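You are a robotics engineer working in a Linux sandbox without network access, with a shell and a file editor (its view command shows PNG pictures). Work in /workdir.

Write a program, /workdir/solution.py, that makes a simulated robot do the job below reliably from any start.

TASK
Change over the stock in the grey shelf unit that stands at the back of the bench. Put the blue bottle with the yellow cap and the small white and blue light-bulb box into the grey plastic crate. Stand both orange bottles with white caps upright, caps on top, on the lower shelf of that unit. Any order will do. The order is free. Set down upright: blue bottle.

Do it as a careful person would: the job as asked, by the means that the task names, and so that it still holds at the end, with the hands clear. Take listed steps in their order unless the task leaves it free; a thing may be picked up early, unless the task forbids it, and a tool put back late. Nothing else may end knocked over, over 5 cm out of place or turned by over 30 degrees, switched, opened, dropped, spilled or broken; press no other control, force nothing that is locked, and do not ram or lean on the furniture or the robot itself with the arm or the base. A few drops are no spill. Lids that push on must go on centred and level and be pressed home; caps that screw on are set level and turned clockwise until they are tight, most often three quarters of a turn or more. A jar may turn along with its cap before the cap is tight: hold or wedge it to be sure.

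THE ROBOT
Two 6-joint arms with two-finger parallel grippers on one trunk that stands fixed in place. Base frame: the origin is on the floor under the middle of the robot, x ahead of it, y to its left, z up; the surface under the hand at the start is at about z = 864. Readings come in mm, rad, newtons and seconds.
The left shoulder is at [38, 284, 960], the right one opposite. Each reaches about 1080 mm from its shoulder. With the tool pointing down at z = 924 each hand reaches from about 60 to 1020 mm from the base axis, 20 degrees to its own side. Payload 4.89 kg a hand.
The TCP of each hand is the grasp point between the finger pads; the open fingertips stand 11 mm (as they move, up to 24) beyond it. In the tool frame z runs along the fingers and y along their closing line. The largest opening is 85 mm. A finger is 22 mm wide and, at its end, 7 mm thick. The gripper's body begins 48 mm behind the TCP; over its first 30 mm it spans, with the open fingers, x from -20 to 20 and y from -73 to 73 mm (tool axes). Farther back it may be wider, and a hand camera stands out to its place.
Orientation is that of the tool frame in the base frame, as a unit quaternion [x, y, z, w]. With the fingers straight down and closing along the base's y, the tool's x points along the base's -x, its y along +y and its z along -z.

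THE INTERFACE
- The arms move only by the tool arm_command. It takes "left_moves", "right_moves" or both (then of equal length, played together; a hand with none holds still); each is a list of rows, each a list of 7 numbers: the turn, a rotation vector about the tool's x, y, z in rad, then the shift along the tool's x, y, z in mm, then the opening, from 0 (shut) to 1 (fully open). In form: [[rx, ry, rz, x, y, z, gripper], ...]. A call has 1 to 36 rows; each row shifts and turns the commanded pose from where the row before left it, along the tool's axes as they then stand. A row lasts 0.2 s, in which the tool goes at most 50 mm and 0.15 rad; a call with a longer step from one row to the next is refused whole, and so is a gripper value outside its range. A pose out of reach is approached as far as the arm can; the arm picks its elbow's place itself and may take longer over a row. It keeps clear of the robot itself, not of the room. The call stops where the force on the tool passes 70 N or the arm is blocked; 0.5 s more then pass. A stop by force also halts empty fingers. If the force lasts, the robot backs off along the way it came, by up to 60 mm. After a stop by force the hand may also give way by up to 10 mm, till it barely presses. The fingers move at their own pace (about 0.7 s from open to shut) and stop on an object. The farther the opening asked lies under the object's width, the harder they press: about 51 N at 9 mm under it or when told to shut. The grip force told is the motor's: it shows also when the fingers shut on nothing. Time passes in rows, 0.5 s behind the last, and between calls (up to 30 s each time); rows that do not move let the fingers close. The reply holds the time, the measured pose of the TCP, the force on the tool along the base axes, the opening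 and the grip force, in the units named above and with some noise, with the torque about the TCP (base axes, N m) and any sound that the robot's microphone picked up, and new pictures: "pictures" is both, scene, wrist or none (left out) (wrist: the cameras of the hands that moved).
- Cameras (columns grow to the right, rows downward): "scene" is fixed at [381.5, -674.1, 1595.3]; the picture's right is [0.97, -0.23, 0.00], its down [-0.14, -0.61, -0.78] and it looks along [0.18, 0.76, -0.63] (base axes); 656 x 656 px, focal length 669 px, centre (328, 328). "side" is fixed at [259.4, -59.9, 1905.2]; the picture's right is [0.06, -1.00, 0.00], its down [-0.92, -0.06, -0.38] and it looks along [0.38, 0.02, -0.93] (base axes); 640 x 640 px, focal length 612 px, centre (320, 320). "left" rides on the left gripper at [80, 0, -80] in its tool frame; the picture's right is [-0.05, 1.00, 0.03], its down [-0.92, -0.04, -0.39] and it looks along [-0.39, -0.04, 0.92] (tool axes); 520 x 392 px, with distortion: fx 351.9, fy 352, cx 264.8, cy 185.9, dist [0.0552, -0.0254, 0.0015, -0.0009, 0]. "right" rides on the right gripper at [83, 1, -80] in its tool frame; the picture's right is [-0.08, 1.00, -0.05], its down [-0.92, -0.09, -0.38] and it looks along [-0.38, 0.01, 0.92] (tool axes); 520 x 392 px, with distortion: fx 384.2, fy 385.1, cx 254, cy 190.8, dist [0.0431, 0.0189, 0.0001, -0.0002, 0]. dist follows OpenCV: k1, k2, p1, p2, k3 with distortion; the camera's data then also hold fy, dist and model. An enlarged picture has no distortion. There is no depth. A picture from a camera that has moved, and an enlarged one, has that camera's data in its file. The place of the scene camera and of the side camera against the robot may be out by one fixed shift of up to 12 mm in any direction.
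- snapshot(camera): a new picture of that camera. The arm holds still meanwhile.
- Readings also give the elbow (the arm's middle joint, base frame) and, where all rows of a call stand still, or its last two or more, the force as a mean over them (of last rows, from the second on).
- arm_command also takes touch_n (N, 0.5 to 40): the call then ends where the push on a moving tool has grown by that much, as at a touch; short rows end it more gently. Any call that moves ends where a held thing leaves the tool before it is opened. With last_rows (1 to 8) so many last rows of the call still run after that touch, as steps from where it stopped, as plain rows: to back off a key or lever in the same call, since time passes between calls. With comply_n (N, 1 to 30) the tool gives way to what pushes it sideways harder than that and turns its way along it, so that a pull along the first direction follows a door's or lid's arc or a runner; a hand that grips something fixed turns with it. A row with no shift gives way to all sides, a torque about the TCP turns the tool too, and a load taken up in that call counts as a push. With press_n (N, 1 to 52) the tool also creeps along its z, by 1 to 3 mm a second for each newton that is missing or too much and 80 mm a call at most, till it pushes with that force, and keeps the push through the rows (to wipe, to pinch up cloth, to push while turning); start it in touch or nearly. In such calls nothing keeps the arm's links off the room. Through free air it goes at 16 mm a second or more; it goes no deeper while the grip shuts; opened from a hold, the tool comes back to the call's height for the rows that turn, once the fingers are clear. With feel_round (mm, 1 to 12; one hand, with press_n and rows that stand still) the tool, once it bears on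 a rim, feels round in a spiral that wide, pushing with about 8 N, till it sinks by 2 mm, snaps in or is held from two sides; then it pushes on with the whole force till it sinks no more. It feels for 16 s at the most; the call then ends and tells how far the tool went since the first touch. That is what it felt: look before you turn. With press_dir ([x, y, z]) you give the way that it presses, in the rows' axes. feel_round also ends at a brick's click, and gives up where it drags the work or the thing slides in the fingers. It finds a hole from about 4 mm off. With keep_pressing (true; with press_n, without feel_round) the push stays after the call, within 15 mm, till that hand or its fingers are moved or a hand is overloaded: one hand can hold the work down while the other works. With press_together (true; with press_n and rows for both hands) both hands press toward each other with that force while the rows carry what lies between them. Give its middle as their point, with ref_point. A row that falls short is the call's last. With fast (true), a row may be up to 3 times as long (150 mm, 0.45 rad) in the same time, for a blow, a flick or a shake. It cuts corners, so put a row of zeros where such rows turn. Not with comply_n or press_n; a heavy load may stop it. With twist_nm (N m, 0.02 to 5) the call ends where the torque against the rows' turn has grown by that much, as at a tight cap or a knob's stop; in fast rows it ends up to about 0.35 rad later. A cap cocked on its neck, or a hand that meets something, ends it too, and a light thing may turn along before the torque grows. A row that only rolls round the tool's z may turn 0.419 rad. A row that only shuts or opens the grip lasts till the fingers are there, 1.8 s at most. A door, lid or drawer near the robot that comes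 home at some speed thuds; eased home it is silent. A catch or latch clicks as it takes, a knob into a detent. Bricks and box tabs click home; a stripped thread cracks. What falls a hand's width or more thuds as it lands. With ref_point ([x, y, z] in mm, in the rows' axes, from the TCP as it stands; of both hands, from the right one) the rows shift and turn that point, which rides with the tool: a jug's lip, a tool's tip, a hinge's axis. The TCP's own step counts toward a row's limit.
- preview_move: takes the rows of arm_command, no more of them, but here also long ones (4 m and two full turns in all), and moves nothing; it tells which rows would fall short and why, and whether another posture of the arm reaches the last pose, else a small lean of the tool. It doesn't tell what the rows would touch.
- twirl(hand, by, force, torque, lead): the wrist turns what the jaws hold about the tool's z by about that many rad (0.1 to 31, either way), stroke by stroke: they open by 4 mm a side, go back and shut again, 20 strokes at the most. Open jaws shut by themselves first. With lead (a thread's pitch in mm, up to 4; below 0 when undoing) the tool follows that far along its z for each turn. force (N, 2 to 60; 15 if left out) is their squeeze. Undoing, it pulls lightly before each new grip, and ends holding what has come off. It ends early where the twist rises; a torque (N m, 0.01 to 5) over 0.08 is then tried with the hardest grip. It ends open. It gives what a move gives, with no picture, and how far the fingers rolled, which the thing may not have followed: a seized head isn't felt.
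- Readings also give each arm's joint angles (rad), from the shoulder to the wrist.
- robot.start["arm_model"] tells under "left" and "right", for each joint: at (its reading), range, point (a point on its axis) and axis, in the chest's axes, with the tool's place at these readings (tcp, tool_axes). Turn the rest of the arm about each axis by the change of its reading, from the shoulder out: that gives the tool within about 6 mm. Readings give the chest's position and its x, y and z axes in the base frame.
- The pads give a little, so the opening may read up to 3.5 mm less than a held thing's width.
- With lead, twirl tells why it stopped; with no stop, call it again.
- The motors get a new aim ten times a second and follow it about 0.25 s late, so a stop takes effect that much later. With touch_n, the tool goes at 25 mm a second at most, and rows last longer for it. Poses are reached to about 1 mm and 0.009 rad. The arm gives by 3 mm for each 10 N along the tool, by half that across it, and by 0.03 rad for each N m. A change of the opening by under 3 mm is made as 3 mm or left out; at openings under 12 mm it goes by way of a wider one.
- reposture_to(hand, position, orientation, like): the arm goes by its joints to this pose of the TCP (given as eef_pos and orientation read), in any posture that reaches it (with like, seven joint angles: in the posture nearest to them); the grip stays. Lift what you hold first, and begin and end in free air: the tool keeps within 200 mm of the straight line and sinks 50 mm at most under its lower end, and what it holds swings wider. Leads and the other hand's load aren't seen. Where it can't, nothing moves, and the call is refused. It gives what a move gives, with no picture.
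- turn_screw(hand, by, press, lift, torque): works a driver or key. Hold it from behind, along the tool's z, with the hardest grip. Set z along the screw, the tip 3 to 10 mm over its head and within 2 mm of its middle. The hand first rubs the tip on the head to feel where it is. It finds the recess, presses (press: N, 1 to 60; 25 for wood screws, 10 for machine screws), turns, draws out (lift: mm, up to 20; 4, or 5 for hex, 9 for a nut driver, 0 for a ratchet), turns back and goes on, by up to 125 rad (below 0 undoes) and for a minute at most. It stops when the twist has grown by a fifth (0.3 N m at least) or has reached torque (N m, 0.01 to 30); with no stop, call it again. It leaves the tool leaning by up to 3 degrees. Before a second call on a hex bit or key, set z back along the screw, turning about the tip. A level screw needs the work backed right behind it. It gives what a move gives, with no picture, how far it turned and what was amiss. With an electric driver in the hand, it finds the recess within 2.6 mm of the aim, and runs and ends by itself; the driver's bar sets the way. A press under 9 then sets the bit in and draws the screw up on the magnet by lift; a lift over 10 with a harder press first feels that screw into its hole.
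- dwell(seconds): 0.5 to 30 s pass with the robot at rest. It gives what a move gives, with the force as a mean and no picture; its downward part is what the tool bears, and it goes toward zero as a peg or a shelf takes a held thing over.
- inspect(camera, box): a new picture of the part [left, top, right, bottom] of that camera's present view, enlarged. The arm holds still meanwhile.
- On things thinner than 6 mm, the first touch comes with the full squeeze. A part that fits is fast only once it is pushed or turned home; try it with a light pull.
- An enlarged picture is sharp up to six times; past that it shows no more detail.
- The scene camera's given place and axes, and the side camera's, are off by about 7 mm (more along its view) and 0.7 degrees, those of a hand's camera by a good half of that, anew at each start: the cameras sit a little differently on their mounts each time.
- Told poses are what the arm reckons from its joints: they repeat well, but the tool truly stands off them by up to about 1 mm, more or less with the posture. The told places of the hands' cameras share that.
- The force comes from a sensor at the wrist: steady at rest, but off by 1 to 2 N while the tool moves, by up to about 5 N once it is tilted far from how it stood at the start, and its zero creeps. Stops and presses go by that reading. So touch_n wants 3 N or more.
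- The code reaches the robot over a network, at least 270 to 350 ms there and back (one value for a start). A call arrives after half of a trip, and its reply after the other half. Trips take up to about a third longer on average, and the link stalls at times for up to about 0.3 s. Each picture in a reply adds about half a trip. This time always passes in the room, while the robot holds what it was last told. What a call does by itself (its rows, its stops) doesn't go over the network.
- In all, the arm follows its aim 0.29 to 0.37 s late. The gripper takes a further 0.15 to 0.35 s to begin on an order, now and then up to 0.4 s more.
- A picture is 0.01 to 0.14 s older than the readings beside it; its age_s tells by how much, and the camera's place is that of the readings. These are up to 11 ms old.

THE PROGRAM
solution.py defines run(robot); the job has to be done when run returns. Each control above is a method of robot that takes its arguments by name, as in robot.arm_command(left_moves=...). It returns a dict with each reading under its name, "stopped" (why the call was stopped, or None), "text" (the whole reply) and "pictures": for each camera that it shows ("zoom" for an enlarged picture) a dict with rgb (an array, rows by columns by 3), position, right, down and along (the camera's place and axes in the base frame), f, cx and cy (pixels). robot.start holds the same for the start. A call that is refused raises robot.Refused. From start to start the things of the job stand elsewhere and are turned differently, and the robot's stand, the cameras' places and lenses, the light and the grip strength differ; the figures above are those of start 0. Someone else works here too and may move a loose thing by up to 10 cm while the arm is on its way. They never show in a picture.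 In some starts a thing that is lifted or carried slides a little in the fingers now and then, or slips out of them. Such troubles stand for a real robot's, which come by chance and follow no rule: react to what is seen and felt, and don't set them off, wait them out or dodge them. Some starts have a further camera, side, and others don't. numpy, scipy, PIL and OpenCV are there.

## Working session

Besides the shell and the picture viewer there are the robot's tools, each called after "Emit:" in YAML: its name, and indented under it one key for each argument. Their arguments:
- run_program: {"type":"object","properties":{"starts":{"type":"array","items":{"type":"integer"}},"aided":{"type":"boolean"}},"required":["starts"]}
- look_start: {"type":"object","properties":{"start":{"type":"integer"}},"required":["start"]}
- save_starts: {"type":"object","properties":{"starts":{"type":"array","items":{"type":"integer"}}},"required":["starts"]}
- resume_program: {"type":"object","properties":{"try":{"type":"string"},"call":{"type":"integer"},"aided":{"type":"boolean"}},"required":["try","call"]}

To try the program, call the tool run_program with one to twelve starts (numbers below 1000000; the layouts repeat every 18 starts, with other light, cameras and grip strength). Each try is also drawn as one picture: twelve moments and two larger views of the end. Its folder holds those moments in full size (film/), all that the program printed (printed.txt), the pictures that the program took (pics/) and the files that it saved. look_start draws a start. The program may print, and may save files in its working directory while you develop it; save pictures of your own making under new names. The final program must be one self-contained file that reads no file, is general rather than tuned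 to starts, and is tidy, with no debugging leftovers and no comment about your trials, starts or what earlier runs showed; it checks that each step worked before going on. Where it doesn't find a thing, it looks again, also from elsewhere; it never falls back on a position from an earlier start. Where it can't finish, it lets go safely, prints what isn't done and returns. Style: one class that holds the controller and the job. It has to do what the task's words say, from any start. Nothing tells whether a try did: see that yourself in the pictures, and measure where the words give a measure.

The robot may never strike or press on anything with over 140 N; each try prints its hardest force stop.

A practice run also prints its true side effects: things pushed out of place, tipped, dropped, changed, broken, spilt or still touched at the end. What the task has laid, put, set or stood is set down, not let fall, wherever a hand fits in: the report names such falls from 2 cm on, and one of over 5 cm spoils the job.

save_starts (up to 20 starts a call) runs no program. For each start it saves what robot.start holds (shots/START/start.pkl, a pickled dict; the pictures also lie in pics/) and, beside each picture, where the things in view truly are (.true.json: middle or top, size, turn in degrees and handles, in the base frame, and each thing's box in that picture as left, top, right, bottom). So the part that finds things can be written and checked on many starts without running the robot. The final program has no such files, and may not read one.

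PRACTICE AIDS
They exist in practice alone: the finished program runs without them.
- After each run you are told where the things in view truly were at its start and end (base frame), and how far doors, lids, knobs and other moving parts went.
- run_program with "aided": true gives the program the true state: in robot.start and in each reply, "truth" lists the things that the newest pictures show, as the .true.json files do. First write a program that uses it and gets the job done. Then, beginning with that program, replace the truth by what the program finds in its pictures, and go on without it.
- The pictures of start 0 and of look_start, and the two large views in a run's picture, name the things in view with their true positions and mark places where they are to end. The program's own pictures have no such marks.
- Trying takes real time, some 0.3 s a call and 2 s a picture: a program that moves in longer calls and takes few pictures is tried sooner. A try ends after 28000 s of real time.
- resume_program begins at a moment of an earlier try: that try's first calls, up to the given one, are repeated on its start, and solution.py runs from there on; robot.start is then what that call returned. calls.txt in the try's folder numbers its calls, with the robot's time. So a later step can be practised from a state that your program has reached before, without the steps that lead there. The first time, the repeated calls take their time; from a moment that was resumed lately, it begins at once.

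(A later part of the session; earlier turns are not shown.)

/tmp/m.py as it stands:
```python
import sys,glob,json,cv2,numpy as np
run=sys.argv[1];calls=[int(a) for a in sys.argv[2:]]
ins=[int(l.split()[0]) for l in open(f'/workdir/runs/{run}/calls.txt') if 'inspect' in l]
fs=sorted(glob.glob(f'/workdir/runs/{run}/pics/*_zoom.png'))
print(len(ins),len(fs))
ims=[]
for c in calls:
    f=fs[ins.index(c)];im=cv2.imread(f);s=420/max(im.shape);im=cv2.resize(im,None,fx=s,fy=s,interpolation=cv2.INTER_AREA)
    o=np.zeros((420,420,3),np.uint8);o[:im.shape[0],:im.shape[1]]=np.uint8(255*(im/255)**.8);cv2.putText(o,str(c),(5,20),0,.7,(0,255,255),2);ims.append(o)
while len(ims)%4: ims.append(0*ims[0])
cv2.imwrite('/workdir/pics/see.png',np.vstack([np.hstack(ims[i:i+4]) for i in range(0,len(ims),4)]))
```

View /workdir/runs/039_start923/film.png

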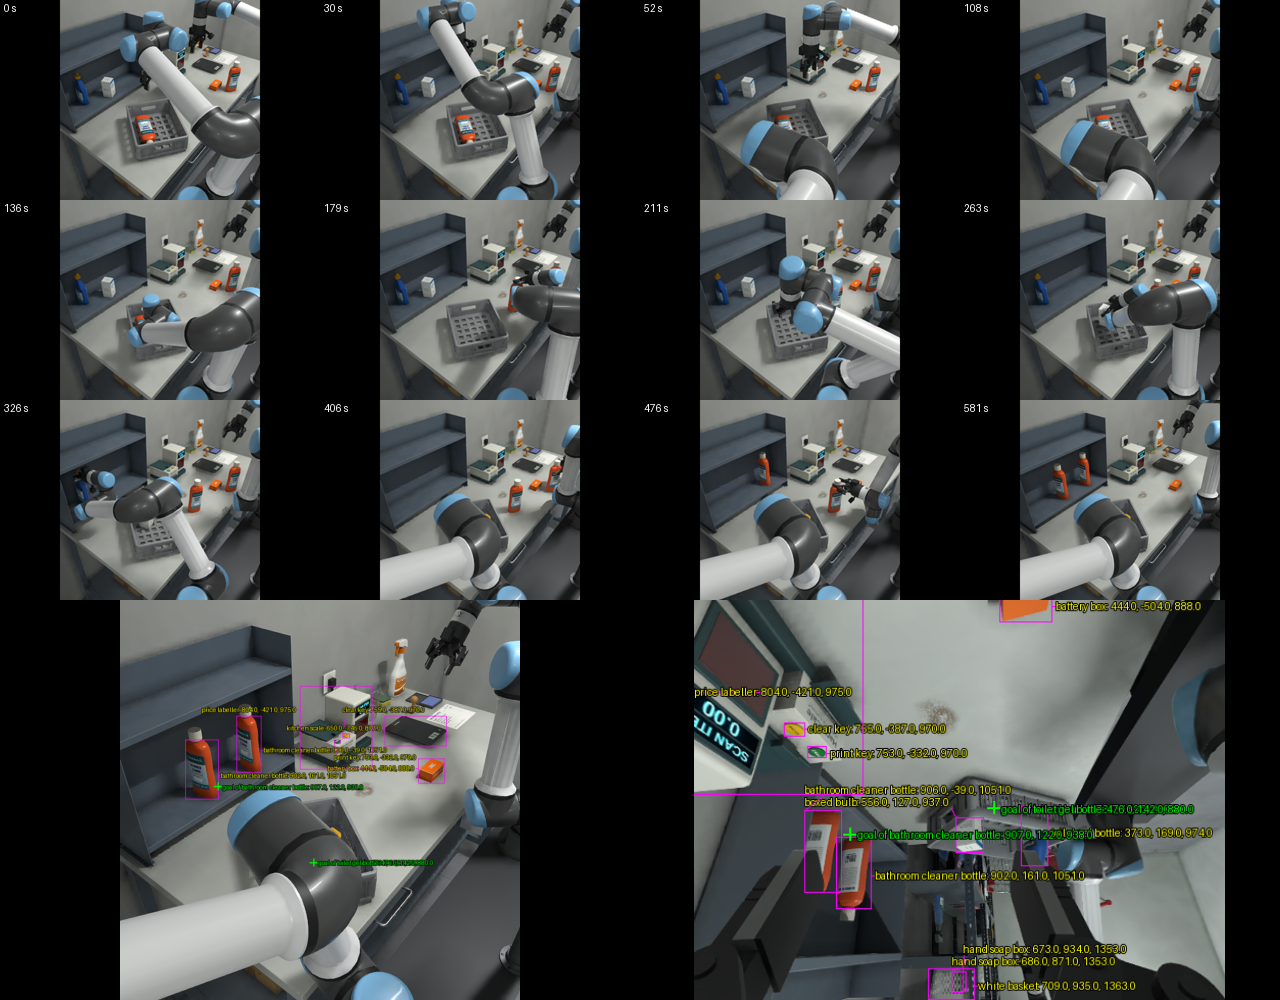

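```bash
cd /workdir; sed -n 38,125p runs/039_start923/calls.txt | cut -c1-170 | awk '{printf "%s %s %s|", $1,$2,substr($4,1,3)} NF>4{print}' ; echo; cat runs/039_start923/printed.txt; grep -n -v -E "arm_command$|inspect$" runs/039_start923/calls.txt runs/039_start919/calls.txt
```

```text
38 120.0 ins|39 120.5 ins|40 121.2 ins|41 123.4 arm|42 123.8 ins|43 124.3 ins|44 125.0 ins|45 128.6 arm|46 128.9 ins|47 129.4 ins|48 130.0 ins|49 131.8 arm|50 134.0 arm|51 136.1 arm|52 143.0 arm|53 149.8 arm|54 150.2 ins|55 150.8 ins|56 151.4 ins|57 152.0 ins|58 153.7 ins|59 154.3 ins|60 154.9 ins|61 155.4 ins|62 157.1 ins|63 157.7 ins|64 158.2 ins|65 158.8 ins|66 167.7 arm|67 172.4 arm|68 172.7 ins|69 173.3 ins|70 174.0 ins|71 174.5 ins|72 178.9 arm|73 179.3 ins|74 180.0 ins|75 180.5 ins|76 181.1 ins|77 184.6 arm|78 188.1 arm|79 190.1 arm|80 193.5 arm|81 195.5 arm|82 197.5 arm|83 199.6 arm|84 199.9 ins|85 200.4 ins|86 201.0 ins|87 204.3 arm|88 204.6 ins|89 205.1 ins|90 205.8 ins|91 211.2 arm|92 215.6 arm|93 216.0 ins|94 216.6 ins|95 217.2 ins|96 217.8 ins|97 222.9 arm|98 227.4 arm|99 231.6 arm|100 232.0 ins|101 232.6 ins|102 233.2 ins|103 235.6 arm|104 236.0 ins|105 236.6 ins|106 237.2 ins|107 241.0 arm|108 241.4 ins|109 242.0 ins|110 242.6 ins|111 244.4 arm|112 246.5 arm|113 248.7 arm|114 250.1 arm|115 250.4 ins|116 251.1 ins|117 251.6 ins|118 252.2 ins|119 257.5 arm|120 257.9 ins|121 258.5 ins|122 259.0 ins|123 259.6 ins|124 263.1 arm|125 263.4 ins|
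carry: there is no place for the second orange bottle as it is held
carry: there is no place for the second orange bottle as it is held
carry: stopped in row 7 (right hand): the held thing left the tool; the commanded pose is now the measured one
carry: the second orange bottle is not in the hand
The stock is changed over.
```

```bash
cd /workdir; python3 /tmp/m.py 039_start923 261 262 263 264 273 274 275 276 279 280 281 283
```

```text
197 197
```

View /workdir/pics/see.png

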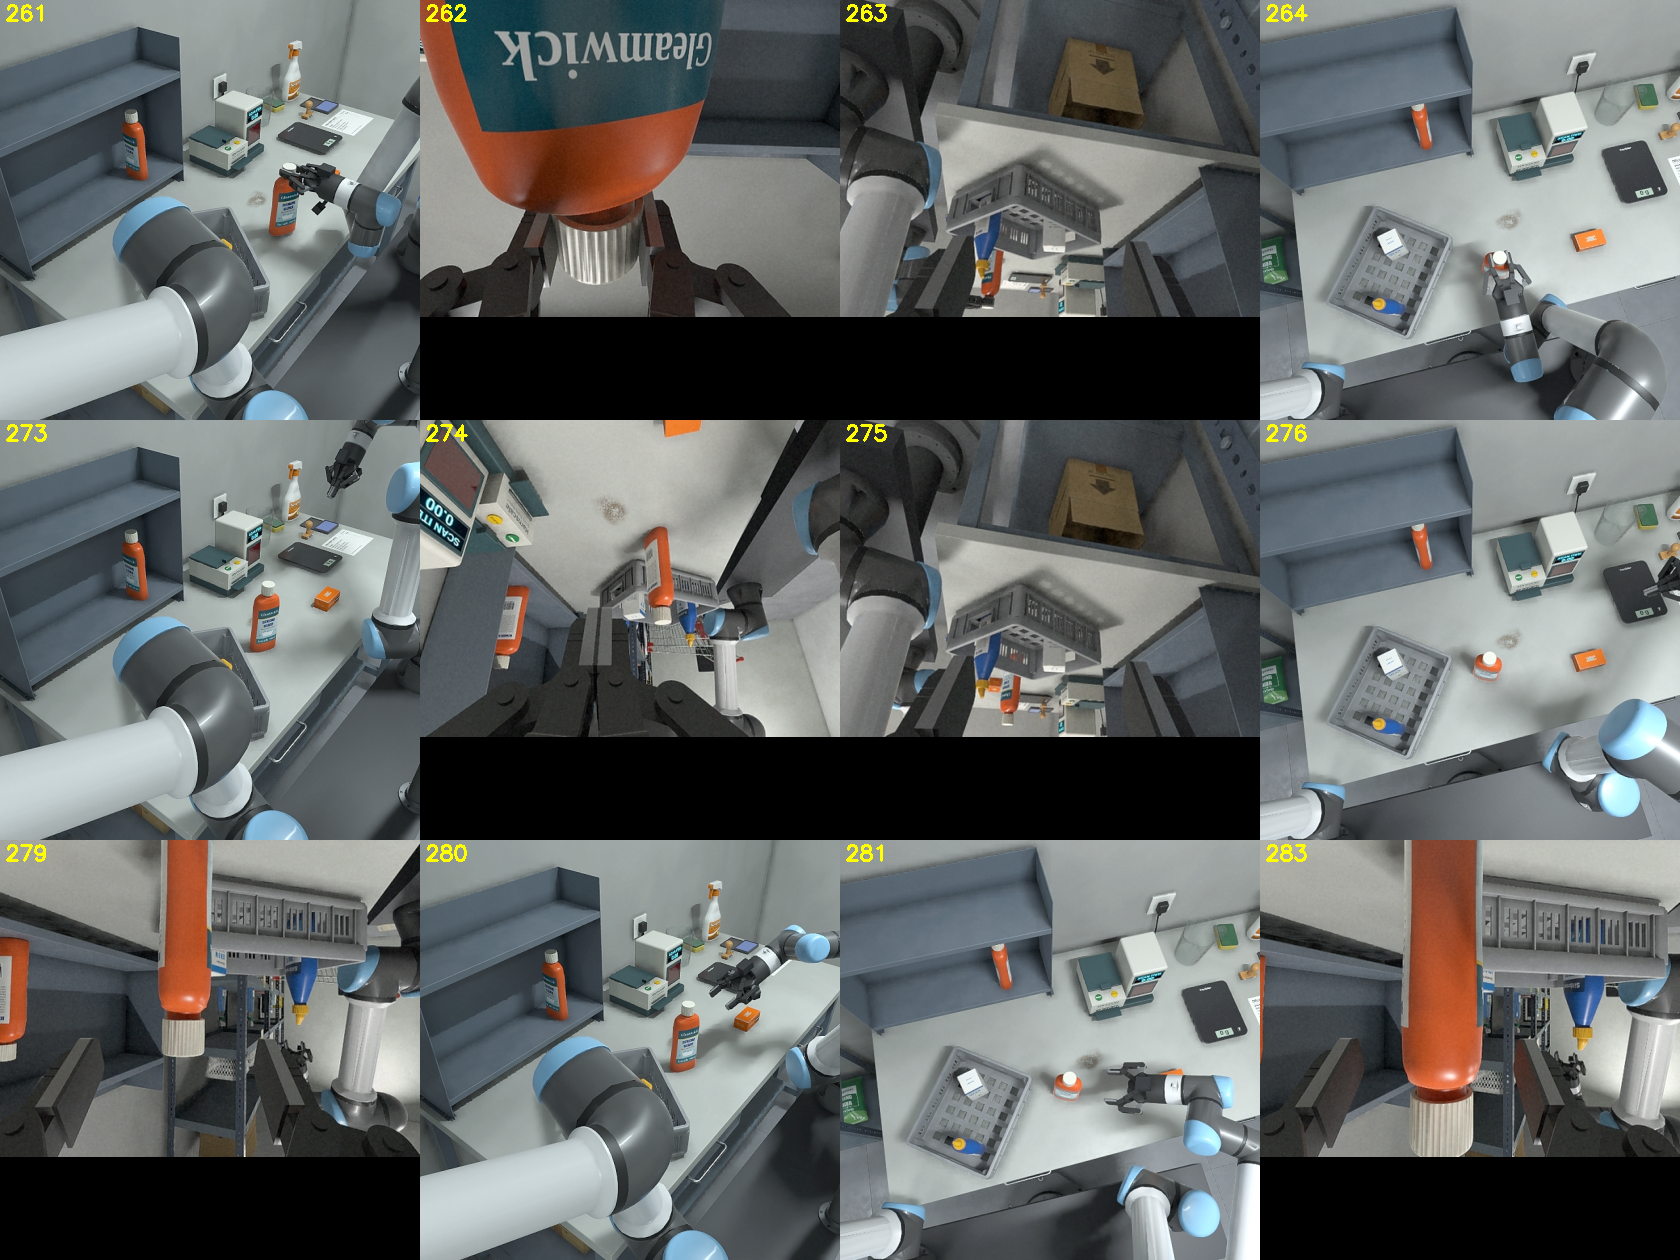

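```bash
cd /workdir; awk '{printf "%s %s %s|", $1,$2,substr($4,1,1)}' runs/039_start919/calls.txt | fold -w 200
```

```text
1 5.3 a|2 9.9 a|3 10.2 i|4 10.9 i|5 11.4 i|6 12.0 i|7 21.2 a|8 21.6 i|9 25.2 a|10 25.5 i|11 29.1 a|12 29.5 i|13 33.3 a|14 33.6 i|15 36.3 a|16 36.6 i|17 41.1 a|18 45.1 a|19 45.4 i|20 49.6 a|21 49.9 i|2
2 53.5 a|23 53.9 i|24 57.7 a|25 58.0 i|26 60.6 a|27 61.0 i|28 66.6 a|29 67.0 i|30 67.6 i|31 98.1 i|32 98.8 i|33 99.3 i|34 99.9 i|35 104.1 a|36 108.9 a|37 109.2 i|38 109.8 i|39 110.5 i|40 112.7 a|41 11
3.0 i|42 113.6 i|43 114.2 i|44 117.8 a|45 118.1 i|46 118.7 i|47 119.3 i|48 121.0 a|49 123.0 a|50 125.2 a|51 130.2 a|52 131.8 a|53 133.4 a|54 135.0 a|55 136.5 a|56 139.9 a|57 144.2 a|58 144.5 i|59 145.
2 i|60 145.8 i|61 146.3 i|62 152.4 a|63 157.2 a|64 157.5 i|65 158.1 i|66 158.7 i|67 160.9 a|68 161.2 i|69 161.8 i|70 162.5 i|71 166.0 a|72 166.4 i|73 166.9 i|74 167.6 i|75 169.3 a|76 171.3 a|77 173.5 
a|78 180.6 a|79 187.3 a|80 194.1 a|81 194.5 i|82 195.1 i|83 195.7 i|84 196.3 i|85 202.9 a|86 203.3 i|87 203.9 i|88 204.5 i|89 205.1 i|90 209.4 a|91 209.7 i|92 210.4 i|93 210.9 i|94 211.5 i|95 214.9 a|
96 218.0 a|97 220.0 a|98 222.8 a|99 224.8 a|100 226.8 a|101 228.9 a|102 229.3 i|103 229.9 i|104 230.5 i|105 234.0 a|106 234.3 i|107 234.9 i|108 235.5 i|109 241.7 a|110 242.1 i|111 242.7 i|112 243.3 i|
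113 243.8 i|114 251.9 a|115 252.3 i|116 252.9 i|117 253.5 i|118 256.3 a|119 256.6 i|120 257.2 i|121 257.9 i|122 261.4 a|123 261.8 i|124 262.4 i|125 263.0 i|126 264.8 a|127 266.8 a|128 268.8 a|129 270.
1 a|130 270.5 i|131 271.1 i|132 271.7 i|133 272.3 i|134 277.7 a|135 278.1 i|136 278.7 i|137 279.3 i|138 279.9 i|139 283.7 a|140 284.0 i|141 284.7 i|142 285.3 i|143 285.9 i|144 288.5 a|145 292.1 a|146 
294.1 a|147 295.8 a|148 297.8 a|149 298.2 i|150 298.8 i|151 299.4 i|152 303.6 a|153 303.9 i|154 304.5 i|155 305.2 i|156 310.6 a|157 315.0 a|158 315.4 i|159 316.0 i|160 316.6 i|161 317.2 i|162 322.3 a|
163 326.5 a|164 330.5 a|165 330.8 i|166 331.4 i|167 332.0 i|168 334.4 a|169 334.7 i|170 335.3 i|171 335.9 i|172 339.6 a|173 339.9 i|174 340.5 i|175 341.1 i|176 342.9 a|177 344.9 a|178 347.1 a|179 348.
5 a|180 348.8 i|181 349.5 i|182 350.1 i|183 350.6 i|184 359.2 a|185 359.6 i|186 360.2 i|187 360.8 i|188 361.3 i|189 365.7 a|190 366.0 i|191 366.7 i|192 367.3 i|193 367.8 i|194 371.2 a|195 374.4 a|196 
376.4 a|197 378.8 a|198 380.8 a|199 382.8 a|200 384.9 a|201 385.2 i|202 385.8 i|203 386.5 i|204 389.9 a|205 390.2 i|206 390.8 i|207 391.5 i|208 397.5 a|209 402.1 a|210 402.4 i|211 403.1 i|212 403.7 i|
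213 404.3 i|214 409.0 a|215 414.4 a|216 419.2 a|217 419.5 i|218 420.1 i|219 420.8 i|220 422.9 a|221 423.3 i|222 423.9 i|223 424.5 i|224 428.0 a|225 428.3 i|226 428.9 i|227 429.6 i|228 431.4 a|229 433.
6 a|230 435.7 a|231 437.4 a|232 437.7 i|233 438.3 i|234 438.9 i|235 439.5 i|236 444.7 a|237 445.1 i|238 445.8 i|239 446.3 i|240 446.9 i|241 451.4 a|242 451.7 i|243 452.4 i|244 452.9 i|245 453.5 i|246 
457.0 a|247 460.0 a|248 462.0 a|249 464.6 a|250 466.6 a|251 468.6 a|252 470.6 a|253 471.0 i|254 471.5 i|255 472.2 i|256 475.5 a|257 475.8 i|258 476.4 i|259 477.0 i|260 482.3 a|261 486.9 a|262 487.2 i|
263 487.9 i|264 488.4 i|265 489.0 i|
```

```bash
cd /workdir; python3 /tmp/m.py 039_start919 45 46 47 58 61 72 73 74 81 82 84 88
```

```text
157 157
```

View /workdir/pics/see.png

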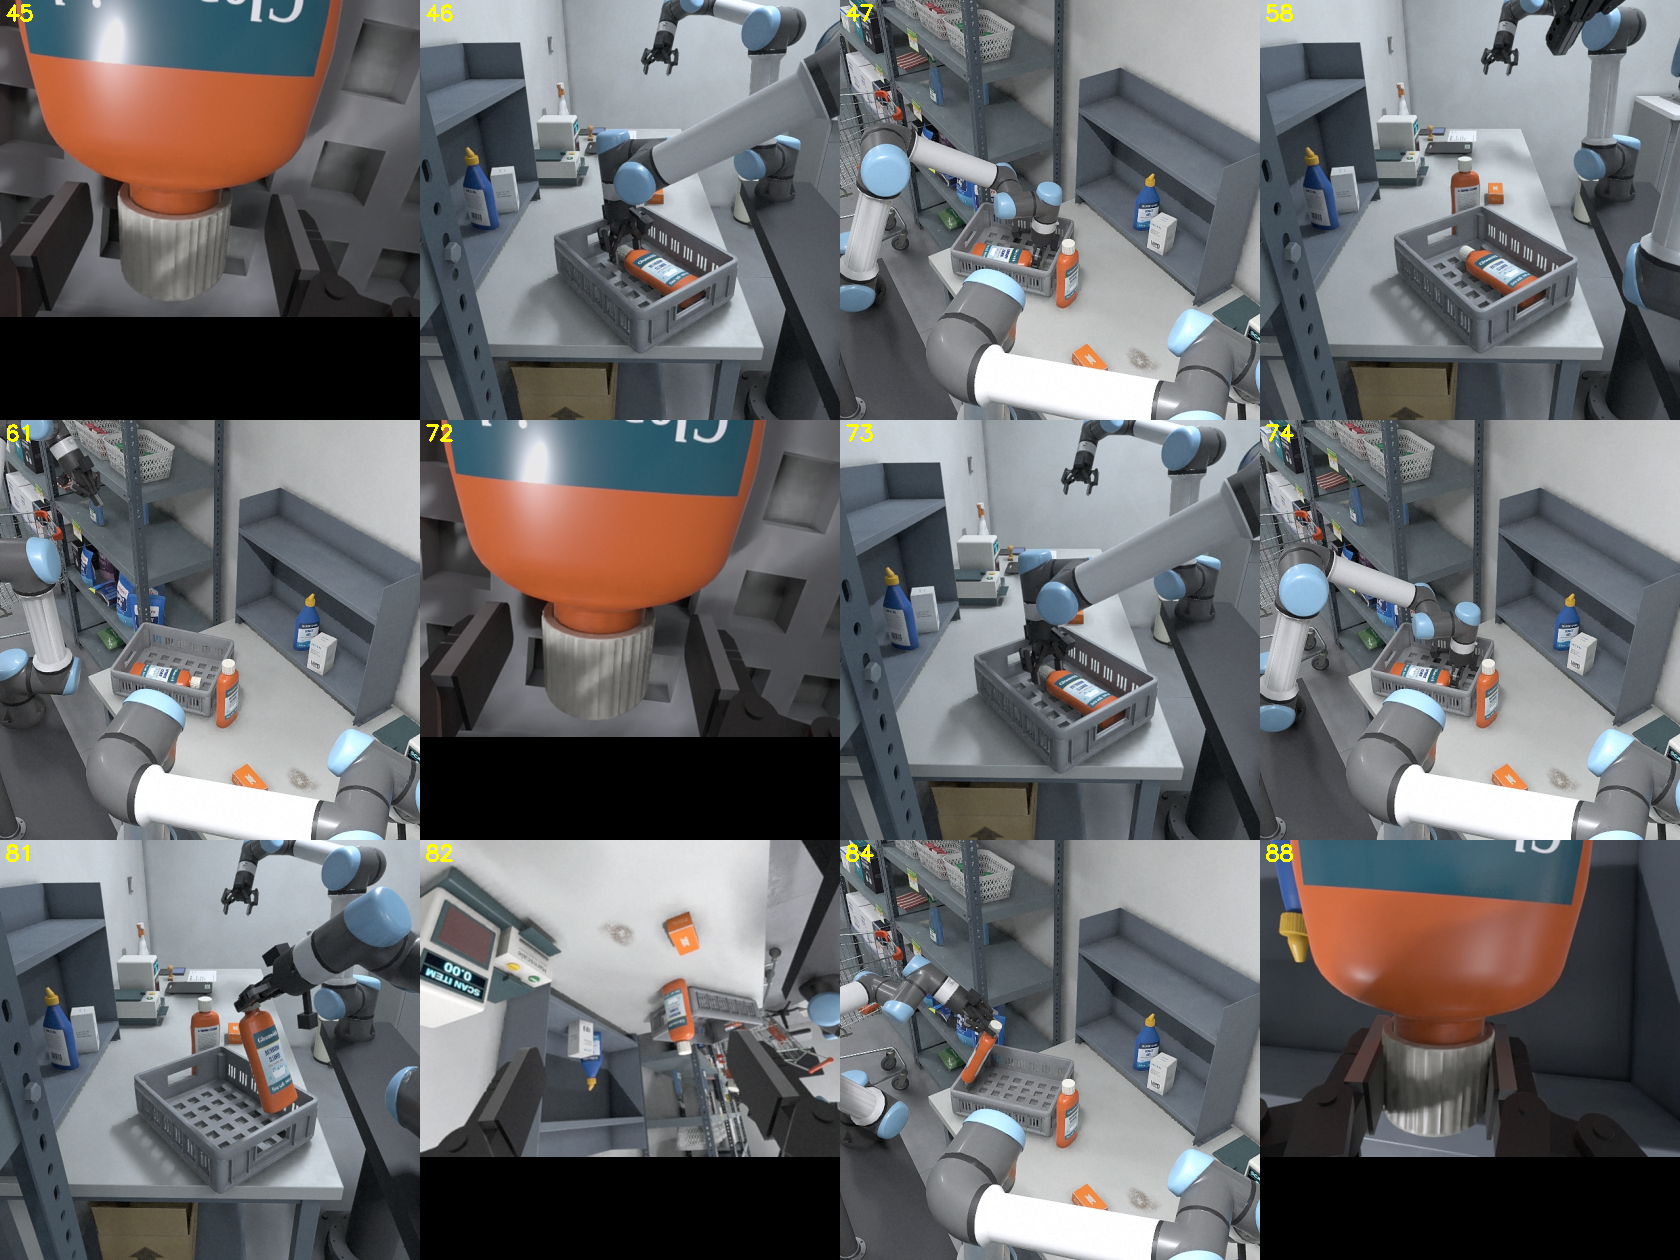

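Emit:
run_program:
  starts: [924,925,926,927,928,929,5030,5041,5054,5057,5063,5082]

```text
start 924: the program ran to its end; ended at 437 s after 233 calls; force stops 0; side effects: none; picture: runs/040_start924/film.png
truly, at the start (base frame, mm): bathroom cleaner bottle middle [601.0, 37.0, 888.0], turned -101.0 degrees; lower display shelf top [908.0, 50.0, 923.0], turned -90.0 degrees; boxed bulb middle [915.0, 44.0, 981.0], turned -5.0 degrees; tote top [611.0, 88.0, 865.0], turned -11.0 degrees; toilet gel bottle middle [957.0, 190.0, 1017.0], turned -37.0 degrees; bathroom cleaner bottle middle [604.0, -198.0, 966.0], turned 104.0 degrees; bathroom cleaner cap middle [604.0, -198.0, 1068.0], turned 104.0 degrees; grey tote middle [611.0, 88.0, 908.0], turned -11.0 degrees
truly, at the end (base frame, mm): bathroom cleaner bottle middle [891.0, -154.0, 1036.0], turned -111.0 degrees; lower display shelf top [908.0, 50.0, 923.0], turned -90.0 degrees; boxed bulb middle [684.0, 72.0, 923.0]; tote top [611.0, 88.0, 865.0], turned -11.0 degrees; toilet gel bottle middle [508.0, 74.0, 959.0], turned -82.0 degrees; bathroom cleaner bottle middle [884.0, 70.0, 1036.0], turned 103.0 degrees; white basket middle [727.0, 867.0, 1348.0], turned -91.0 degrees
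truly, parts that move: print key slides from 0 (shut) to 2 (open) mm: -0 at the start, -0 to -0 on the way, -0 at the end; clear key slides from 0 (shut) to 2 (open) mm: -0 at the start, -0 to -0 on the way, -0 at the end; labeller roll lid turns from 0 (shut) to 105 (open) degrees: -0 at the start, -0 to -0 on the way, -0 at the end; left bench drawer slides from 0 (shut) to 330 (open) mm: 0 at the start, 0 to 0 on the way, 0 at the end
The stock is changed over.

start 925: the program ran to its end; ended at 443 s after 237 calls; force stops 0; side effects: none; picture: runs/040_start925/film.png
truly, at the start (base frame, mm): bathroom cleaner bottle middle [562.0, 29.0, 888.0], turned -178.0 degrees; lower display shelf top [935.0, 162.0, 924.0], turned -92.0 degrees; boxed bulb middle [970.0, 113.0, 981.0], turned -144.0 degrees; tote top [614.0, 31.0, 866.0], turned -88.0 degrees; toilet gel bottle middle [889.0, 224.0, 1018.0], turned 10.0 degrees; bathroom cleaner bottle middle [467.0, -233.0, 967.0], turned -107.0 degrees; bathroom cleaner cap middle [467.0, -233.0, 1068.0], turned -107.0 degrees; bathroom cleaner cap middle [565.0, -72.0, 888.0], turned -178.0 degrees; battery box middle [615.0, -259.0, 874.0], turned -92.0 degrees; print key middle [756.0, -283.0, 955.0], slid to -0.0 (shut 0.0, open 2.0); clear key middle [755.0, -338.0, 955.0], slid to -0.0 (shut 0.0, open 2.0); grey tote middle [614.0, 31.0, 909.0], turned -88.0 degrees; labeller roll lid middle [842.0, -315.0, 959.0], turned to -0.0 degrees (shut 0.0, open 105.0); toilet gel cap middle [889.0, 224.0, 1118.0], turned 10.0 degrees; price labeller middle [803.0, -374.0, 961.0], turned -92.0 degrees
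truly, at the end (base frame, mm): bathroom cleaner bottle middle [901.0, -83.0, 1037.0], turned -129.0 degrees; lower display shelf top [935.0, 162.0, 924.0], turned -92.0 degrees; boxed bulb middle [612.0, 104.0, 923.0]; tote top [614.0, 31.0, 866.0], turned -88.0 degrees; toilet gel bottle middle [652.0, -69.0, 960.0], turned -6.0 degrees; bathroom cleaner bottle middle [933.0, 203.0, 1037.0], turned -92.0 degrees; kitchen scale middle [646.0, -648.0, 863.0], turned -77.0 degrees
truly, parts that move: print key slides from 0 (shut) to 2 (open) mm: -0 at the start, -0 to -0 on the way, -0 at the end; clear key slides from 0 (shut) to 2 (open) mm: -0 at the start, -0 to -0 on the way, -0 at the end; labeller roll lid turns from 0 (shut) to 105 (open) degrees: -0 at the start, -0 to -0 on the way, -0 at the end; kitchen scale tare button slides from 0 (shut) to 2 (open) mm: -0 at the start, -0 to -0 on the way, -0 at the end; left bench drawer slides from 0 (shut) to 330 (open) mm: 0 at the start, 0 to 0 on the way, 0 at the end
The stock is changed over.

start 926: the program ran to its end; ended at 427 s after 232 calls; force stops 0; side effects: none; picture: runs/040_start926/film.png
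truly, at the start (base frame, mm): bathroom cleaner bottle middle [586.0, 121.0, 885.0], turned 153.0 degrees; lower display shelf top [1022.0, -113.0, 920.0], turned -97.0 degrees; boxed bulb middle [970.0, -376.0, 978.0], turned -29.0 degrees; tote top [632.0, 98.0, 862.0], turned -117.0 degrees; toilet gel bottle middle [1050.0, -136.0, 1014.0], turned 139.0 degrees; bathroom cleaner bottle middle [513.0, -264.0, 963.0], turned -169.0 degrees; bathroom cleaner cap middle [513.0, -264.0, 1065.0], turned -169.0 degrees; bathroom cleaner cap middle [540.0, 31.0, 885.0], turned 153.0 degrees; battery box middle [590.0, -494.0, 870.0], turned -97.0 degrees
truly, at the end (base frame, mm): bathroom cleaner bottle middle [1021.0, 87.0, 1033.0], turned -115.0 degrees; lower display shelf top [1022.0, -113.0, 920.0], turned -97.0 degrees; boxed bulb middle [740.0, 155.0, 920.0]; tote top [632.0, 98.0, 862.0], turned -117.0 degrees; toilet gel bottle middle [638.0, 36.0, 956.0], turned 126.0 degrees; bathroom cleaner bottle middle [991.0, -169.0, 1033.0], turned -169.0 degrees; battery box middle [590.0, -494.0, 870.0], turned -97.0 degrees; clear key middle [798.0, -595.0, 952.0], slid to -0.0 (shut 0.0, open 2.0); print key middle [804.0, -540.0, 952.0], slid to -0.0 (shut 0.0, open 2.0); price labeller middle [842.0, -635.0, 958.0], turned -97.0 degrees; labeller roll lid middle [887.0, -580.0, 956.0], turned to -0.0 degrees (shut 0.0, open 105.0)
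truly, parts that move: print key slides from 0 (shut) to 2 (open) mm: -0 at the start, -0 to -0 on the way, -0 at the end; clear key slides from 0 (shut) to 2 (open) mm: -0 at the start, -0 to -0 on the way, -0 at the end; labeller roll lid turns from 0 (shut) to 105 (open) degrees: -0 at the start, -0 to -0 on the way, -0 at the end; left bench drawer slides from 0 (shut) to 330 (open) mm: 0 at the start, 0 to 0 on the way, 0 at the end
The stock is changed over.

start 927: the program ran to its end; ended at 468 s after 250 calls; force stops 0; side effects: none; picture: runs/040_start927/film.png
truly, at the start (base frame, mm): bathroom cleaner bottle middle [541.0, 123.0, 896.0], turned -129.0 degrees; lower display shelf top [969.0, 179.0, 932.0], turned -87.0 degrees; boxed bulb middle [990.0, 26.0, 989.0], turned -111.0 degrees; tote top [574.0, 163.0, 874.0], turned -39.0 degrees; toilet gel bottle middle [962.0, 158.0, 1026.0], turned 48.0 degrees; bathroom cleaner bottle middle [614.0, -182.0, 975.0], turned 82.0 degrees; bathroom cleaner cap middle [614.0, -182.0, 1076.0], turned 82.0 degrees; grey tote middle [574.0, 163.0, 917.0], turned -39.0 degrees; bathroom cleaner cap middle [620.0, 59.0, 896.0], turned -129.0 degrees
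truly, at the end (base frame, mm): bathroom cleaner bottle middle [934.0, 376.0, 1045.0], turned -92.0 degrees; lower display shelf top [969.0, 179.0, 932.0], turned -87.0 degrees; boxed bulb middle [608.0, 89.0, 931.0]; tote top [574.0, 163.0, 874.0], turned -39.0 degrees; toilet gel bottle middle [562.0, 267.0, 968.0], turned -42.0 degrees; bathroom cleaner bottle middle [974.0, 0.0, 1045.0], turned 81.0 degrees; kitchen scale middle [735.0, -695.0, 871.0], turned -87.0 degrees; battery box middle [515.0, -324.0, 882.0], turned -87.0 degrees
truly, parts that move: print key slides from 0 (shut) to 2 (open) mm: -0 at the start, -0 to -0 on the way, -0 at the end; clear key slides from 0 (shut) to 2 (open) mm: -0 at the start, -0 to -0 on the way, -0 at the end; labeller roll lid turns from 0 (shut) to 105 (open) degrees: -0 at the start, -0 to -0 on the way, -0 at the end; left bench drawer slides from 0 (shut) to 330 (open) mm: 0 at the start, 0 to 0 on the way, 0 at the end
pick: the light-bulb box is not where it was
The stock is changed over.

start 928: the program ran to its end; ended at 486 s after 249 calls; force stops 0; side effects: none; picture: runs/040_start928/film.png
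truly, at the start (base frame, mm): bathroom cleaner bottle middle [649.0, 64.0, 888.0], turned -100.0 degrees; lower display shelf top [981.0, 103.0, 923.0], turned -92.0 degrees; boxed bulb middle [975.0, 125.0, 981.0], turned -104.0 degrees; tote top [658.0, 115.0, 865.0], turned -10.0 degrees; toilet gel bottle middle [990.0, 231.0, 1017.0], turned -164.0 degrees; bathroom cleaner bottle middle [629.0, -211.0, 966.0], turned -82.0 degrees; bathroom cleaner cap middle [629.0, -211.0, 1068.0], turned -82.0 degrees; grey tote middle [658.0, 115.0, 908.0], turned -10.0 degrees
truly, at the end (base frame, mm): bathroom cleaner bottle middle [951.0, -74.0, 1036.0], turned -103.0 degrees; lower display shelf top [981.0, 103.0, 923.0], turned -92.0 degrees; boxed bulb middle [577.0, 91.0, 923.0]; tote top [658.0, 115.0, 865.0], turned -10.0 degrees; toilet gel bottle middle [750.0, 64.0, 959.0], turned 91.0 degrees; bathroom cleaner bottle middle [979.0, 122.0, 1036.0], turned -27.0 degrees; kitchen scale middle [672.0, -747.0, 862.0], turned -92.0 degrees; clear key middle [798.0, -396.0, 955.0], slid to -0.0 (shut 0.0, open 2.0)
truly, parts that move: print key slides from 0 (shut) to 2 (open) mm: -0 at the start, -0 to -0 on the way, -0 at the end; clear key slides from 0 (shut) to 2 (open) mm: -0 at the start, -0 to -0 on the way, -0 at the end; labeller roll lid turns from 0 (shut) to 105 (open) degrees: -0 at the start, -0 to -0 on the way, -0 at the end; left bench drawer slides from 0 (shut) to 330 (open) mm: 0 at the start, 0 to 0 on the way, 0 at the end; kitchen scale tare button slides from 0 (shut) to 2 (open) mm: -0 at the start, -0 to -0 on the way, -0 at the end
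pick: the light-bulb box is not where it was
The stock is changed over.

start 929: the program ran to its end; ended at 445 s after 234 calls; force stops 0; side effects: none; picture: runs/040_start929/film.png
truly, at the start (base frame, mm): bathroom cleaner bottle middle [673.0, 277.0, 903.0], turned 56.0 degrees; lower display shelf top [966.0, 211.0, 938.0], turned -83.0 degrees; boxed bulb middle [958.0, 110.0, 995.0], turned 46.0 degrees; tote top [644.0, 234.0, 880.0], turned 146.0 degrees; toilet gel bottle middle [948.0, 409.0, 1032.0], turned 177.0 degrees; bathroom cleaner bottle middle [540.0, -227.0, 981.0], turned -21.0 degrees; bathroom cleaner cap middle [540.0, -227.0, 1082.0], turned -21.0 degrees; bathroom cleaner cap middle [589.0, 334.0, 903.0], turned 56.0 degrees; grey tote middle [644.0, 234.0, 923.0], turned 146.0 degrees
truly, at the end (base frame, mm): bathroom cleaner bottle middle [930.0, 347.0, 1051.0], turned -70.0 degrees; lower display shelf top [966.0, 211.0, 938.0], turned -83.0 degrees; boxed bulb middle [642.0, 320.0, 937.0]; tote top [644.0, 234.0, 880.0], turned 146.0 degrees; toilet gel bottle middle [623.0, 163.0, 974.0], turned 148.0 degrees; bathroom cleaner bottle middle [988.0, -26.0, 1051.0], turned -29.0 degrees; battery box middle [563.0, -456.0, 888.0], turned -83.0 degrees
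truly, parts that move: print key slides from 0 (shut) to 2 (open) mm: -0 at the start, -0 to -0 on the way, -0 at the end; clear key slides from 0 (shut) to 2 (open) mm: -0 at the start, -0 to -0 on the way, -0 at the end; labeller roll lid turns from 0 (shut) to 105 (open) degrees: -0 at the start, -0 to -0 on the way, -0 at the end; left bench drawer slides from 0 (shut) to 330 (open) mm: 0 at the start, 0 to 0 on the way, 0 at the end
The stock is changed over.

start 5030: the program ran to its end; ended at 432 s after 232 calls; force stops 0; side effects: none; picture: runs/040_start5030/film.png
truly, at the start (base frame, mm): bathroom cleaner bottle middle [586.0, 121.0, 885.0], turned 153.0 degrees; lower display shelf top [1022.0, -113.0, 920.0], turned -97.0 degrees; boxed bulb middle [970.0, -376.0, 978.0], turned -29.0 degrees; tote top [632.0, 98.0, 862.0], turned -117.0 degrees; toilet gel bottle middle [1050.0, -136.0, 1014.0], turned 139.0 degrees; bathroom cleaner bottle middle [513.0, -264.0, 963.0], turned -169.0 degrees; bathroom cleaner cap middle [513.0, -264.0, 1065.0], turned -169.0 degrees; bathroom cleaner cap middle [540.0, 31.0, 885.0], turned 153.0 degrees; battery box middle [590.0, -494.0, 870.0], turned -97.0 degrees; left bench drawer middle [521.0, -134.0, 731.0], slid to 0.0 (shut 0.0, open 330.0); print key middle [804.0, -540.0, 952.0], slid to -0.0 (shut 0.0, open 2.0)
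truly, at the end (base frame, mm): bathroom cleaner bottle middle [1022.0, 86.0, 1033.0], turned -113.0 degrees; lower display shelf top [1022.0, -113.0, 920.0], turned -97.0 degrees; boxed bulb middle [637.0, 179.0, 920.0]; tote top [632.0, 98.0, 862.0], turned -117.0 degrees; toilet gel bottle middle [555.0, 28.0, 956.0], turned 160.0 degrees; bathroom cleaner bottle middle [991.0, -169.0, 1033.0], turned -154.0 degrees; battery box middle [590.0, -494.0, 870.0], turned -97.0 degrees; clear key middle [798.0, -595.0, 952.0], slid to -0.0 (shut 0.0, open 2.0); print key middle [804.0, -540.0, 952.0], slid to -0.0 (shut 0.0, open 2.0); price labeller middle [842.0, -635.0, 958.0], turned -97.0 degrees; labeller roll lid middle [887.0, -580.0, 956.0], turned to -0.0 degrees (shut 0.0, open 105.0)
truly, parts that move: left bench drawer slides from 0 (shut) to 330 (open) mm: 0 at the start, 0 to 0 on the way, 0 at the end; print key slides from 0 (shut) to 2 (open) mm: -0 at the start, -0 to -0 on the way, -0 at the end; clear key slides from 0 (shut) to 2 (open) mm: -0 at the start, -0 to -0 on the way, -0 at the end; labeller roll lid turns from 0 (shut) to 105 (open) degrees: -0 at the start, -0 to -0 on the way, -0 at the end
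The stock is changed over.

start 5041: the program ran to its end; ended at 452 s after 237 calls; force stops 0; side effects: none; picture: runs/040_start5041/film.png
truly, at the start (base frame, mm): bathroom cleaner bottle middle [498.0, 227.0, 889.0], turned -138.0 degrees; boxed bulb middle [938.0, 21.0, 982.0], turned 108.0 degrees; tote top [534.0, 253.0, 867.0], turned -50.0 degrees; toilet gel bottle middle [958.0, 130.0, 1019.0], turned -18.0 degrees; bathroom cleaner bottle middle [594.0, 25.0, 968.0], turned 24.0 degrees; bathroom cleaner cap middle [594.0, 25.0, 1069.0], turned 24.0 degrees; battery box middle [517.0, -225.0, 875.0], turned -86.0 degrees; grey tote middle [534.0, 253.0, 910.0], turned -50.0 degrees; bathroom cleaner cap middle [566.0, 151.0, 889.0], turned -138.0 degrees; print key middle [840.0, -331.0, 956.0], slid to -0.0 (shut 0.0, open 2.0); clear key middle [844.0, -386.0, 956.0], slid to -0.0 (shut 0.0, open 2.0)
truly, at the end (base frame, mm): bathroom cleaner bottle middle [934.0, 324.0, 1038.0], turned -94.0 degrees; lower display shelf top [973.0, 130.0, 925.0], turned -86.0 degrees; boxed bulb middle [593.0, 237.0, 924.0]; tote top [534.0, 253.0, 867.0], turned -50.0 degrees; toilet gel bottle middle [433.0, 263.0, 961.0], turned -36.0 degrees; bathroom cleaner bottle middle [977.0, 10.0, 1038.0], turned 10.0 degrees; hand soap box middle [702.0, 930.0, 1340.0], turned -86.0 degrees
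truly, parts that move: print key slides from 0 (shut) to 2 (open) mm: -0 at the start, -0 to -0 on the way, -0 at the end; clear key slides from 0 (shut) to 2 (open) mm: -0 at the start, -0 to -0 on the way, -0 at the end; labeller roll lid turns from 0 (shut) to 105 (open) degrees: -0 at the start, -0 to -0 on the way, -0 at the end; order carton front flap turns from -90 (shut) to 60 (open) degrees: 6 at the start, 6 to 6 on the way, 6 at the end; left bench drawer slides from 0 (shut) to 330 (open) mm: 0 at the start, 0 to 0 on the way, 0 at the end
The stock is changed over.

start 5054: the program ran to its end; ended at 511 s after 252 calls; force stops 0; side effects: none; picture: runs/040_start5054/film.png
truly, at the start (base frame, mm): bathroom cleaner bottle middle [446.0, 175.0, 898.0], turned 172.0 degrees; lower display shelf top [967.0, 122.0, 934.0], turned -90.0 degrees; boxed bulb middle [968.0, -110.0, 991.0], turned -138.0 degrees; tote top [498.0, 168.0, 876.0], turned -98.0 degrees; toilet gel bottle middle [955.0, 122.0, 1028.0], turned 3.0 degrees; bathroom cleaner bottle middle [645.0, -144.0, 977.0], turned 151.0 degrees; bathroom cleaner cap middle [645.0, -144.0, 1078.0], turned 151.0 degrees; bathroom cleaner cap middle [432.0, 75.0, 898.0], turned 172.0 degrees; grey tote middle [498.0, 168.0, 919.0], turned -98.0 degrees; battery box middle [484.0, -268.0, 884.0], turned -90.0 degrees
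truly, at the end (base frame, mm): bathroom cleaner bottle middle [943.0, 304.0, 1047.0], turned -113.0 degrees; lower display shelf top [967.0, 122.0, 934.0], turned -90.0 degrees; boxed bulb middle [488.0, 96.0, 933.0]; tote top [498.0, 168.0, 876.0], turned -98.0 degrees; toilet gel bottle middle [548.0, 264.0, 970.0], turned -11.0 degrees; bathroom cleaner bottle middle [961.0, -36.0, 1047.0], turned 135.0 degrees; kitchen scale middle [680.0, -735.0, 873.0], turned -90.0 degrees; clear key middle [797.0, -381.0, 966.0], slid to -0.0 (shut 0.0, open 2.0)
truly, parts that move: kitchen scale tare button slides from 0 (shut) to 2 (open) mm: -0 at the start, -0 to -0 on the way, -0 at the end; print key slides from 0 (shut) to 2 (open) mm: -0 at the start, -0 to -0 on the way, -0 at the end; clear key slides from 0 (shut) to 2 (open) mm: -0 at the start, -0 to -0 on the way, -0 at the end; labeller roll lid turns from 0 (shut) to 105 (open) degrees: -0 at the start, -0 to -0 on the way, -0 at the end; left bench drawer slides from 0 (shut) to 330 (open) mm: 0 at the start, 0 to 0 on the way, 0 at the end; order carton front flap turns from -90 (shut) to 60 (open) degrees: 6 at the start, 6 to 6 on the way, 6 at the end
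pick: the light-bulb box is not where it was
The stock is changed over.

start 5057: the program ran to its end; ended at 420 s after 233 calls; force stops 0; side effects: none; picture: runs/040_start5057/film.png
truly, at the start (base frame, mm): bathroom cleaner bottle middle [527.0, -36.0, 899.0], turned -65.0 degrees; lower display shelf top [946.0, 47.0, 935.0], turned -90.0 degrees; boxed bulb middle [904.0, -2.0, 992.0], turned -117.0 degrees; tote top [506.0, 12.0, 877.0], turned 25.0 degrees; toilet gel bottle middle [928.0, 174.0, 1029.0], turned -143.0 degrees; bathroom cleaner bottle middle [464.0, -276.0, 978.0], turned -99.0 degrees; bathroom cleaner cap middle [464.0, -276.0, 1079.0], turned -99.0 degrees; grey tote middle [506.0, 12.0, 920.0], turned 25.0 degrees; bathroom cleaner cap middle [620.0, 7.0, 899.0], turned -65.0 degrees; battery box middle [417.0, -387.0, 885.0], turned -90.0 degrees; toilet gel cap middle [928.0, 174.0, 1129.0], turned -143.0 degrees
truly, at the end (base frame, mm): bathroom cleaner bottle middle [920.0, -190.0, 1048.0], turned -127.0 degrees; lower display shelf top [946.0, 47.0, 935.0], turned -90.0 degrees; boxed bulb middle [587.0, 11.0, 934.0]; tote top [506.0, 12.0, 877.0], turned 25.0 degrees; toilet gel bottle middle [408.0, 43.0, 971.0], turned -158.0 degrees; bathroom cleaner bottle middle [943.0, 27.0, 1048.0], turned -151.0 degrees; clear key middle [784.0, -459.0, 966.0], slid to -0.0 (shut 0.0, open 2.0); hand soap box middle [726.0, 799.0, 1350.0], turned -87.0 degrees; print key middle [783.0, -404.0, 966.0], slid to -0.0 (shut 0.0, open 2.0); battery box middle [417.0, -387.0, 885.0], turned -90.0 degrees; price labeller middle [833.0, -494.0, 972.0], turned -90.0 degrees; kitchen scale middle [672.0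, -815.0, 874.0], turned -90.0 degrees; kitchen scale tare button middle [587.0, -871.0, 884.0], slid to -0.0 (shut 0.0, open 2.0)
truly, parts that move: clear key slides from 0 (shut) to 2 (open) mm: -0 at the start, -0 to -0 on the way, -0 at the end; print key slides from 0 (shut) to 2 (open) mm: -0 at the start, -0 to -0 on the way, -0 at the end; labeller roll lid turns from 0 (shut) to 105 (open) degrees: -0 at the start, -0 to -0 on the way, -0 at the end; kitchen scale tare button slides from 0 (shut) to 2 (open) mm: -0 at the start, -0 to -0 on the way, -0 at the end; left bench drawer slides from 0 (shut) to 330 (open) mm: 0 at the start, 0 to 0 on the way, 0 at the end
The stock is changed over.

start 5063: the program ran to its end; ended at 425 s after 238 calls; force stops 0; side effects: none; picture: runs/040_start5063/film.png
truly, at the start (base frame, mm): bathroom cleaner bottle middle [506.0, 184.0, 903.0], turned 55.0 degrees; lower display shelf top [907.0, 122.0, 938.0], turned -88.0 degrees; boxed bulb middle [887.0, 118.0, 995.0], turned -62.0 degrees; tote top [476.0, 142.0, 880.0], turned 145.0 degrees; toilet gel bottle middle [946.0, 274.0, 1032.0], turned 177.0 degrees; bathroom cleaner bottle middle [342.0, -541.0, 981.0], turned -121.0 degrees; bathroom cleaner cap middle [422.0, 242.0, 903.0], turned 55.0 degrees; grey tote middle [476.0, 142.0, 923.0], turned 145.0 degrees; bathroom cleaner cap middle [342.0, -541.0, 1082.0], turned -121.0 degrees; print key middle [753.0, -332.0, 970.0], slid to -0.0 (shut 0.0, open 2.0); clear key middle [755.0, -387.0, 970.0], slid to -0.0 (shut 0.0, open 2.0); battery box middle [444.0, -504.0, 888.0], turned -88.0 degrees; labeller roll lid middle [841.0, -360.0, 974.0], turned to -0.0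 degrees (shut 0.0, open 105.0); price labeller middle [804.0, -421.0, 975.0], turned -88.0 degrees
truly, at the end (base frame, mm): bathroom cleaner bottle middle [889.0, -99.0, 1051.0], turned -109.0 degrees; lower display shelf top [907.0, 122.0, 938.0], turned -88.0 degrees; boxed bulb middle [555.0, 127.0, 937.0]; tote top [476.0, 142.0, 880.0], turned 145.0 degrees; toilet gel bottle middle [377.0, 169.0, 974.0], turned 58.0 degrees; bathroom cleaner bottle middle [903.0, 122.0, 1051.0], turned -153.0 degrees; hand soap box middle [686.0, 871.0, 1353.0], turned -122.0 degrees; toilet gel cap middle [377.0, 169.0, 1075.0], turned 58.0 degrees; battery box middle [444.0, -504.0, 888.0], turned -88.0 degrees; kitchen scale tare button middle [566.0, -802.0, 887.0], slid to -0.0 (shut 0.0, open 2.0)
truly, parts that move: print key slides from 0 (shut) to 2 (open) mm: -0 at the start, -0 to -0 on the way, -0 at the end; clear key slides from 0 (shut) to 2 (open) mm: -0 at the start, -0 to -0 on the way, -0 at the end; labeller roll lid turns from 0 (shut) to 105 (open) degrees: -0 at the start, -0 to -0 on the way, -0 at the end; kitchen scale tare button slides from 0 (shut) to 2 (open) mm: -0 at the start, -0 to -0 on the way, -0 at the end; left bench drawer slides from 0 (shut) to 330 (open) mm: 0 at the start, 0 to 0 on the way, 0 at the end; right bench drawer slides from 0 (shut) to 330 (open) mm: 0 at the start, 0 to 0 on the way, 0 at the end
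The stock is changed over.

start 5082: the program ran to its end; ended at 468 s after 244 calls; force stops 0; side effects: none; picture: runs/040_start5082/film.png
truly, at the start (base frame, mm): bathroom cleaner bottle middle [601.0, 37.0, 888.0], turned -101.0 degrees; lower display shelf top [908.0, 50.0, 923.0], turned -90.0 degrees; boxed bulb middle [915.0, 44.0, 981.0], turned -5.0 degrees; tote top [611.0, 88.0, 865.0], turned -11.0 degrees; toilet gel bottle middle [957.0, 190.0, 1017.0], turned -37.0 degrees; bathroom cleaner bottle middle [604.0, -198.0, 966.0], turned 104.0 degrees; bathroom cleaner cap middle [604.0, -198.0, 1068.0], turned 104.0 degrees; grey tote middle [611.0, 88.0, 908.0], turned -11.0 degrees
truly, at the end (base frame, mm): bathroom cleaner bottle middle [885.0, -151.0, 1036.0], turned -116.0 degrees; lower display shelf top [908.0, 50.0, 923.0], turned -90.0 degrees; boxed bulb middle [691.0, 107.0, 923.0]; tote top [611.0, 88.0, 865.0], turned -11.0 degrees; toilet gel bottle middle [506.0, 74.0, 959.0], turned -82.0 degrees; bathroom cleaner bottle middle [883.0, 49.0, 1036.0], turned 103.0 degrees; clear key middle [746.0, -456.0, 955.0], slid to -0.0 (shut 0.0, open 2.0); print key middle [746.0, -401.0, 955.0], slid to -0.0 (shut 0.0, open 2.0); battery box middle [432.0, -432.0, 873.0], turned -90.0 degrees; price labeller middle [795.0, -491.0, 961.0], turned -90.0 degrees; hand soap box middle [732.0, 814.0, 1338.0], turned -76.0 degrees; hand soap box middle [691.0, 866.0, 1338.0], turned -90.0 degrees; labeller roll lid middle [833.0, -431.0, 959.0], turned to -0.0 degrees (shut 0.0, open 105.0); white basket middle [727.0, 867.0, 1348.0], turned -91.0 degrees
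truly, parts that move: clear key slides from 0 (shut) to 2 (open) mm: -0 at the start, -0 to -0 on the way, -0 at the end; print key slides from 0 (shut) to 2 (open) mm: -0 at the start, -0 to -0 on the way, -0 at the end; labeller roll lid turns from 0 (shut) to 105 (open) degrees: -0 at the start, -0 to -0 on the way, -0 at the end
pick: the light-bulb box is not where it was
The stock is changed over.
```

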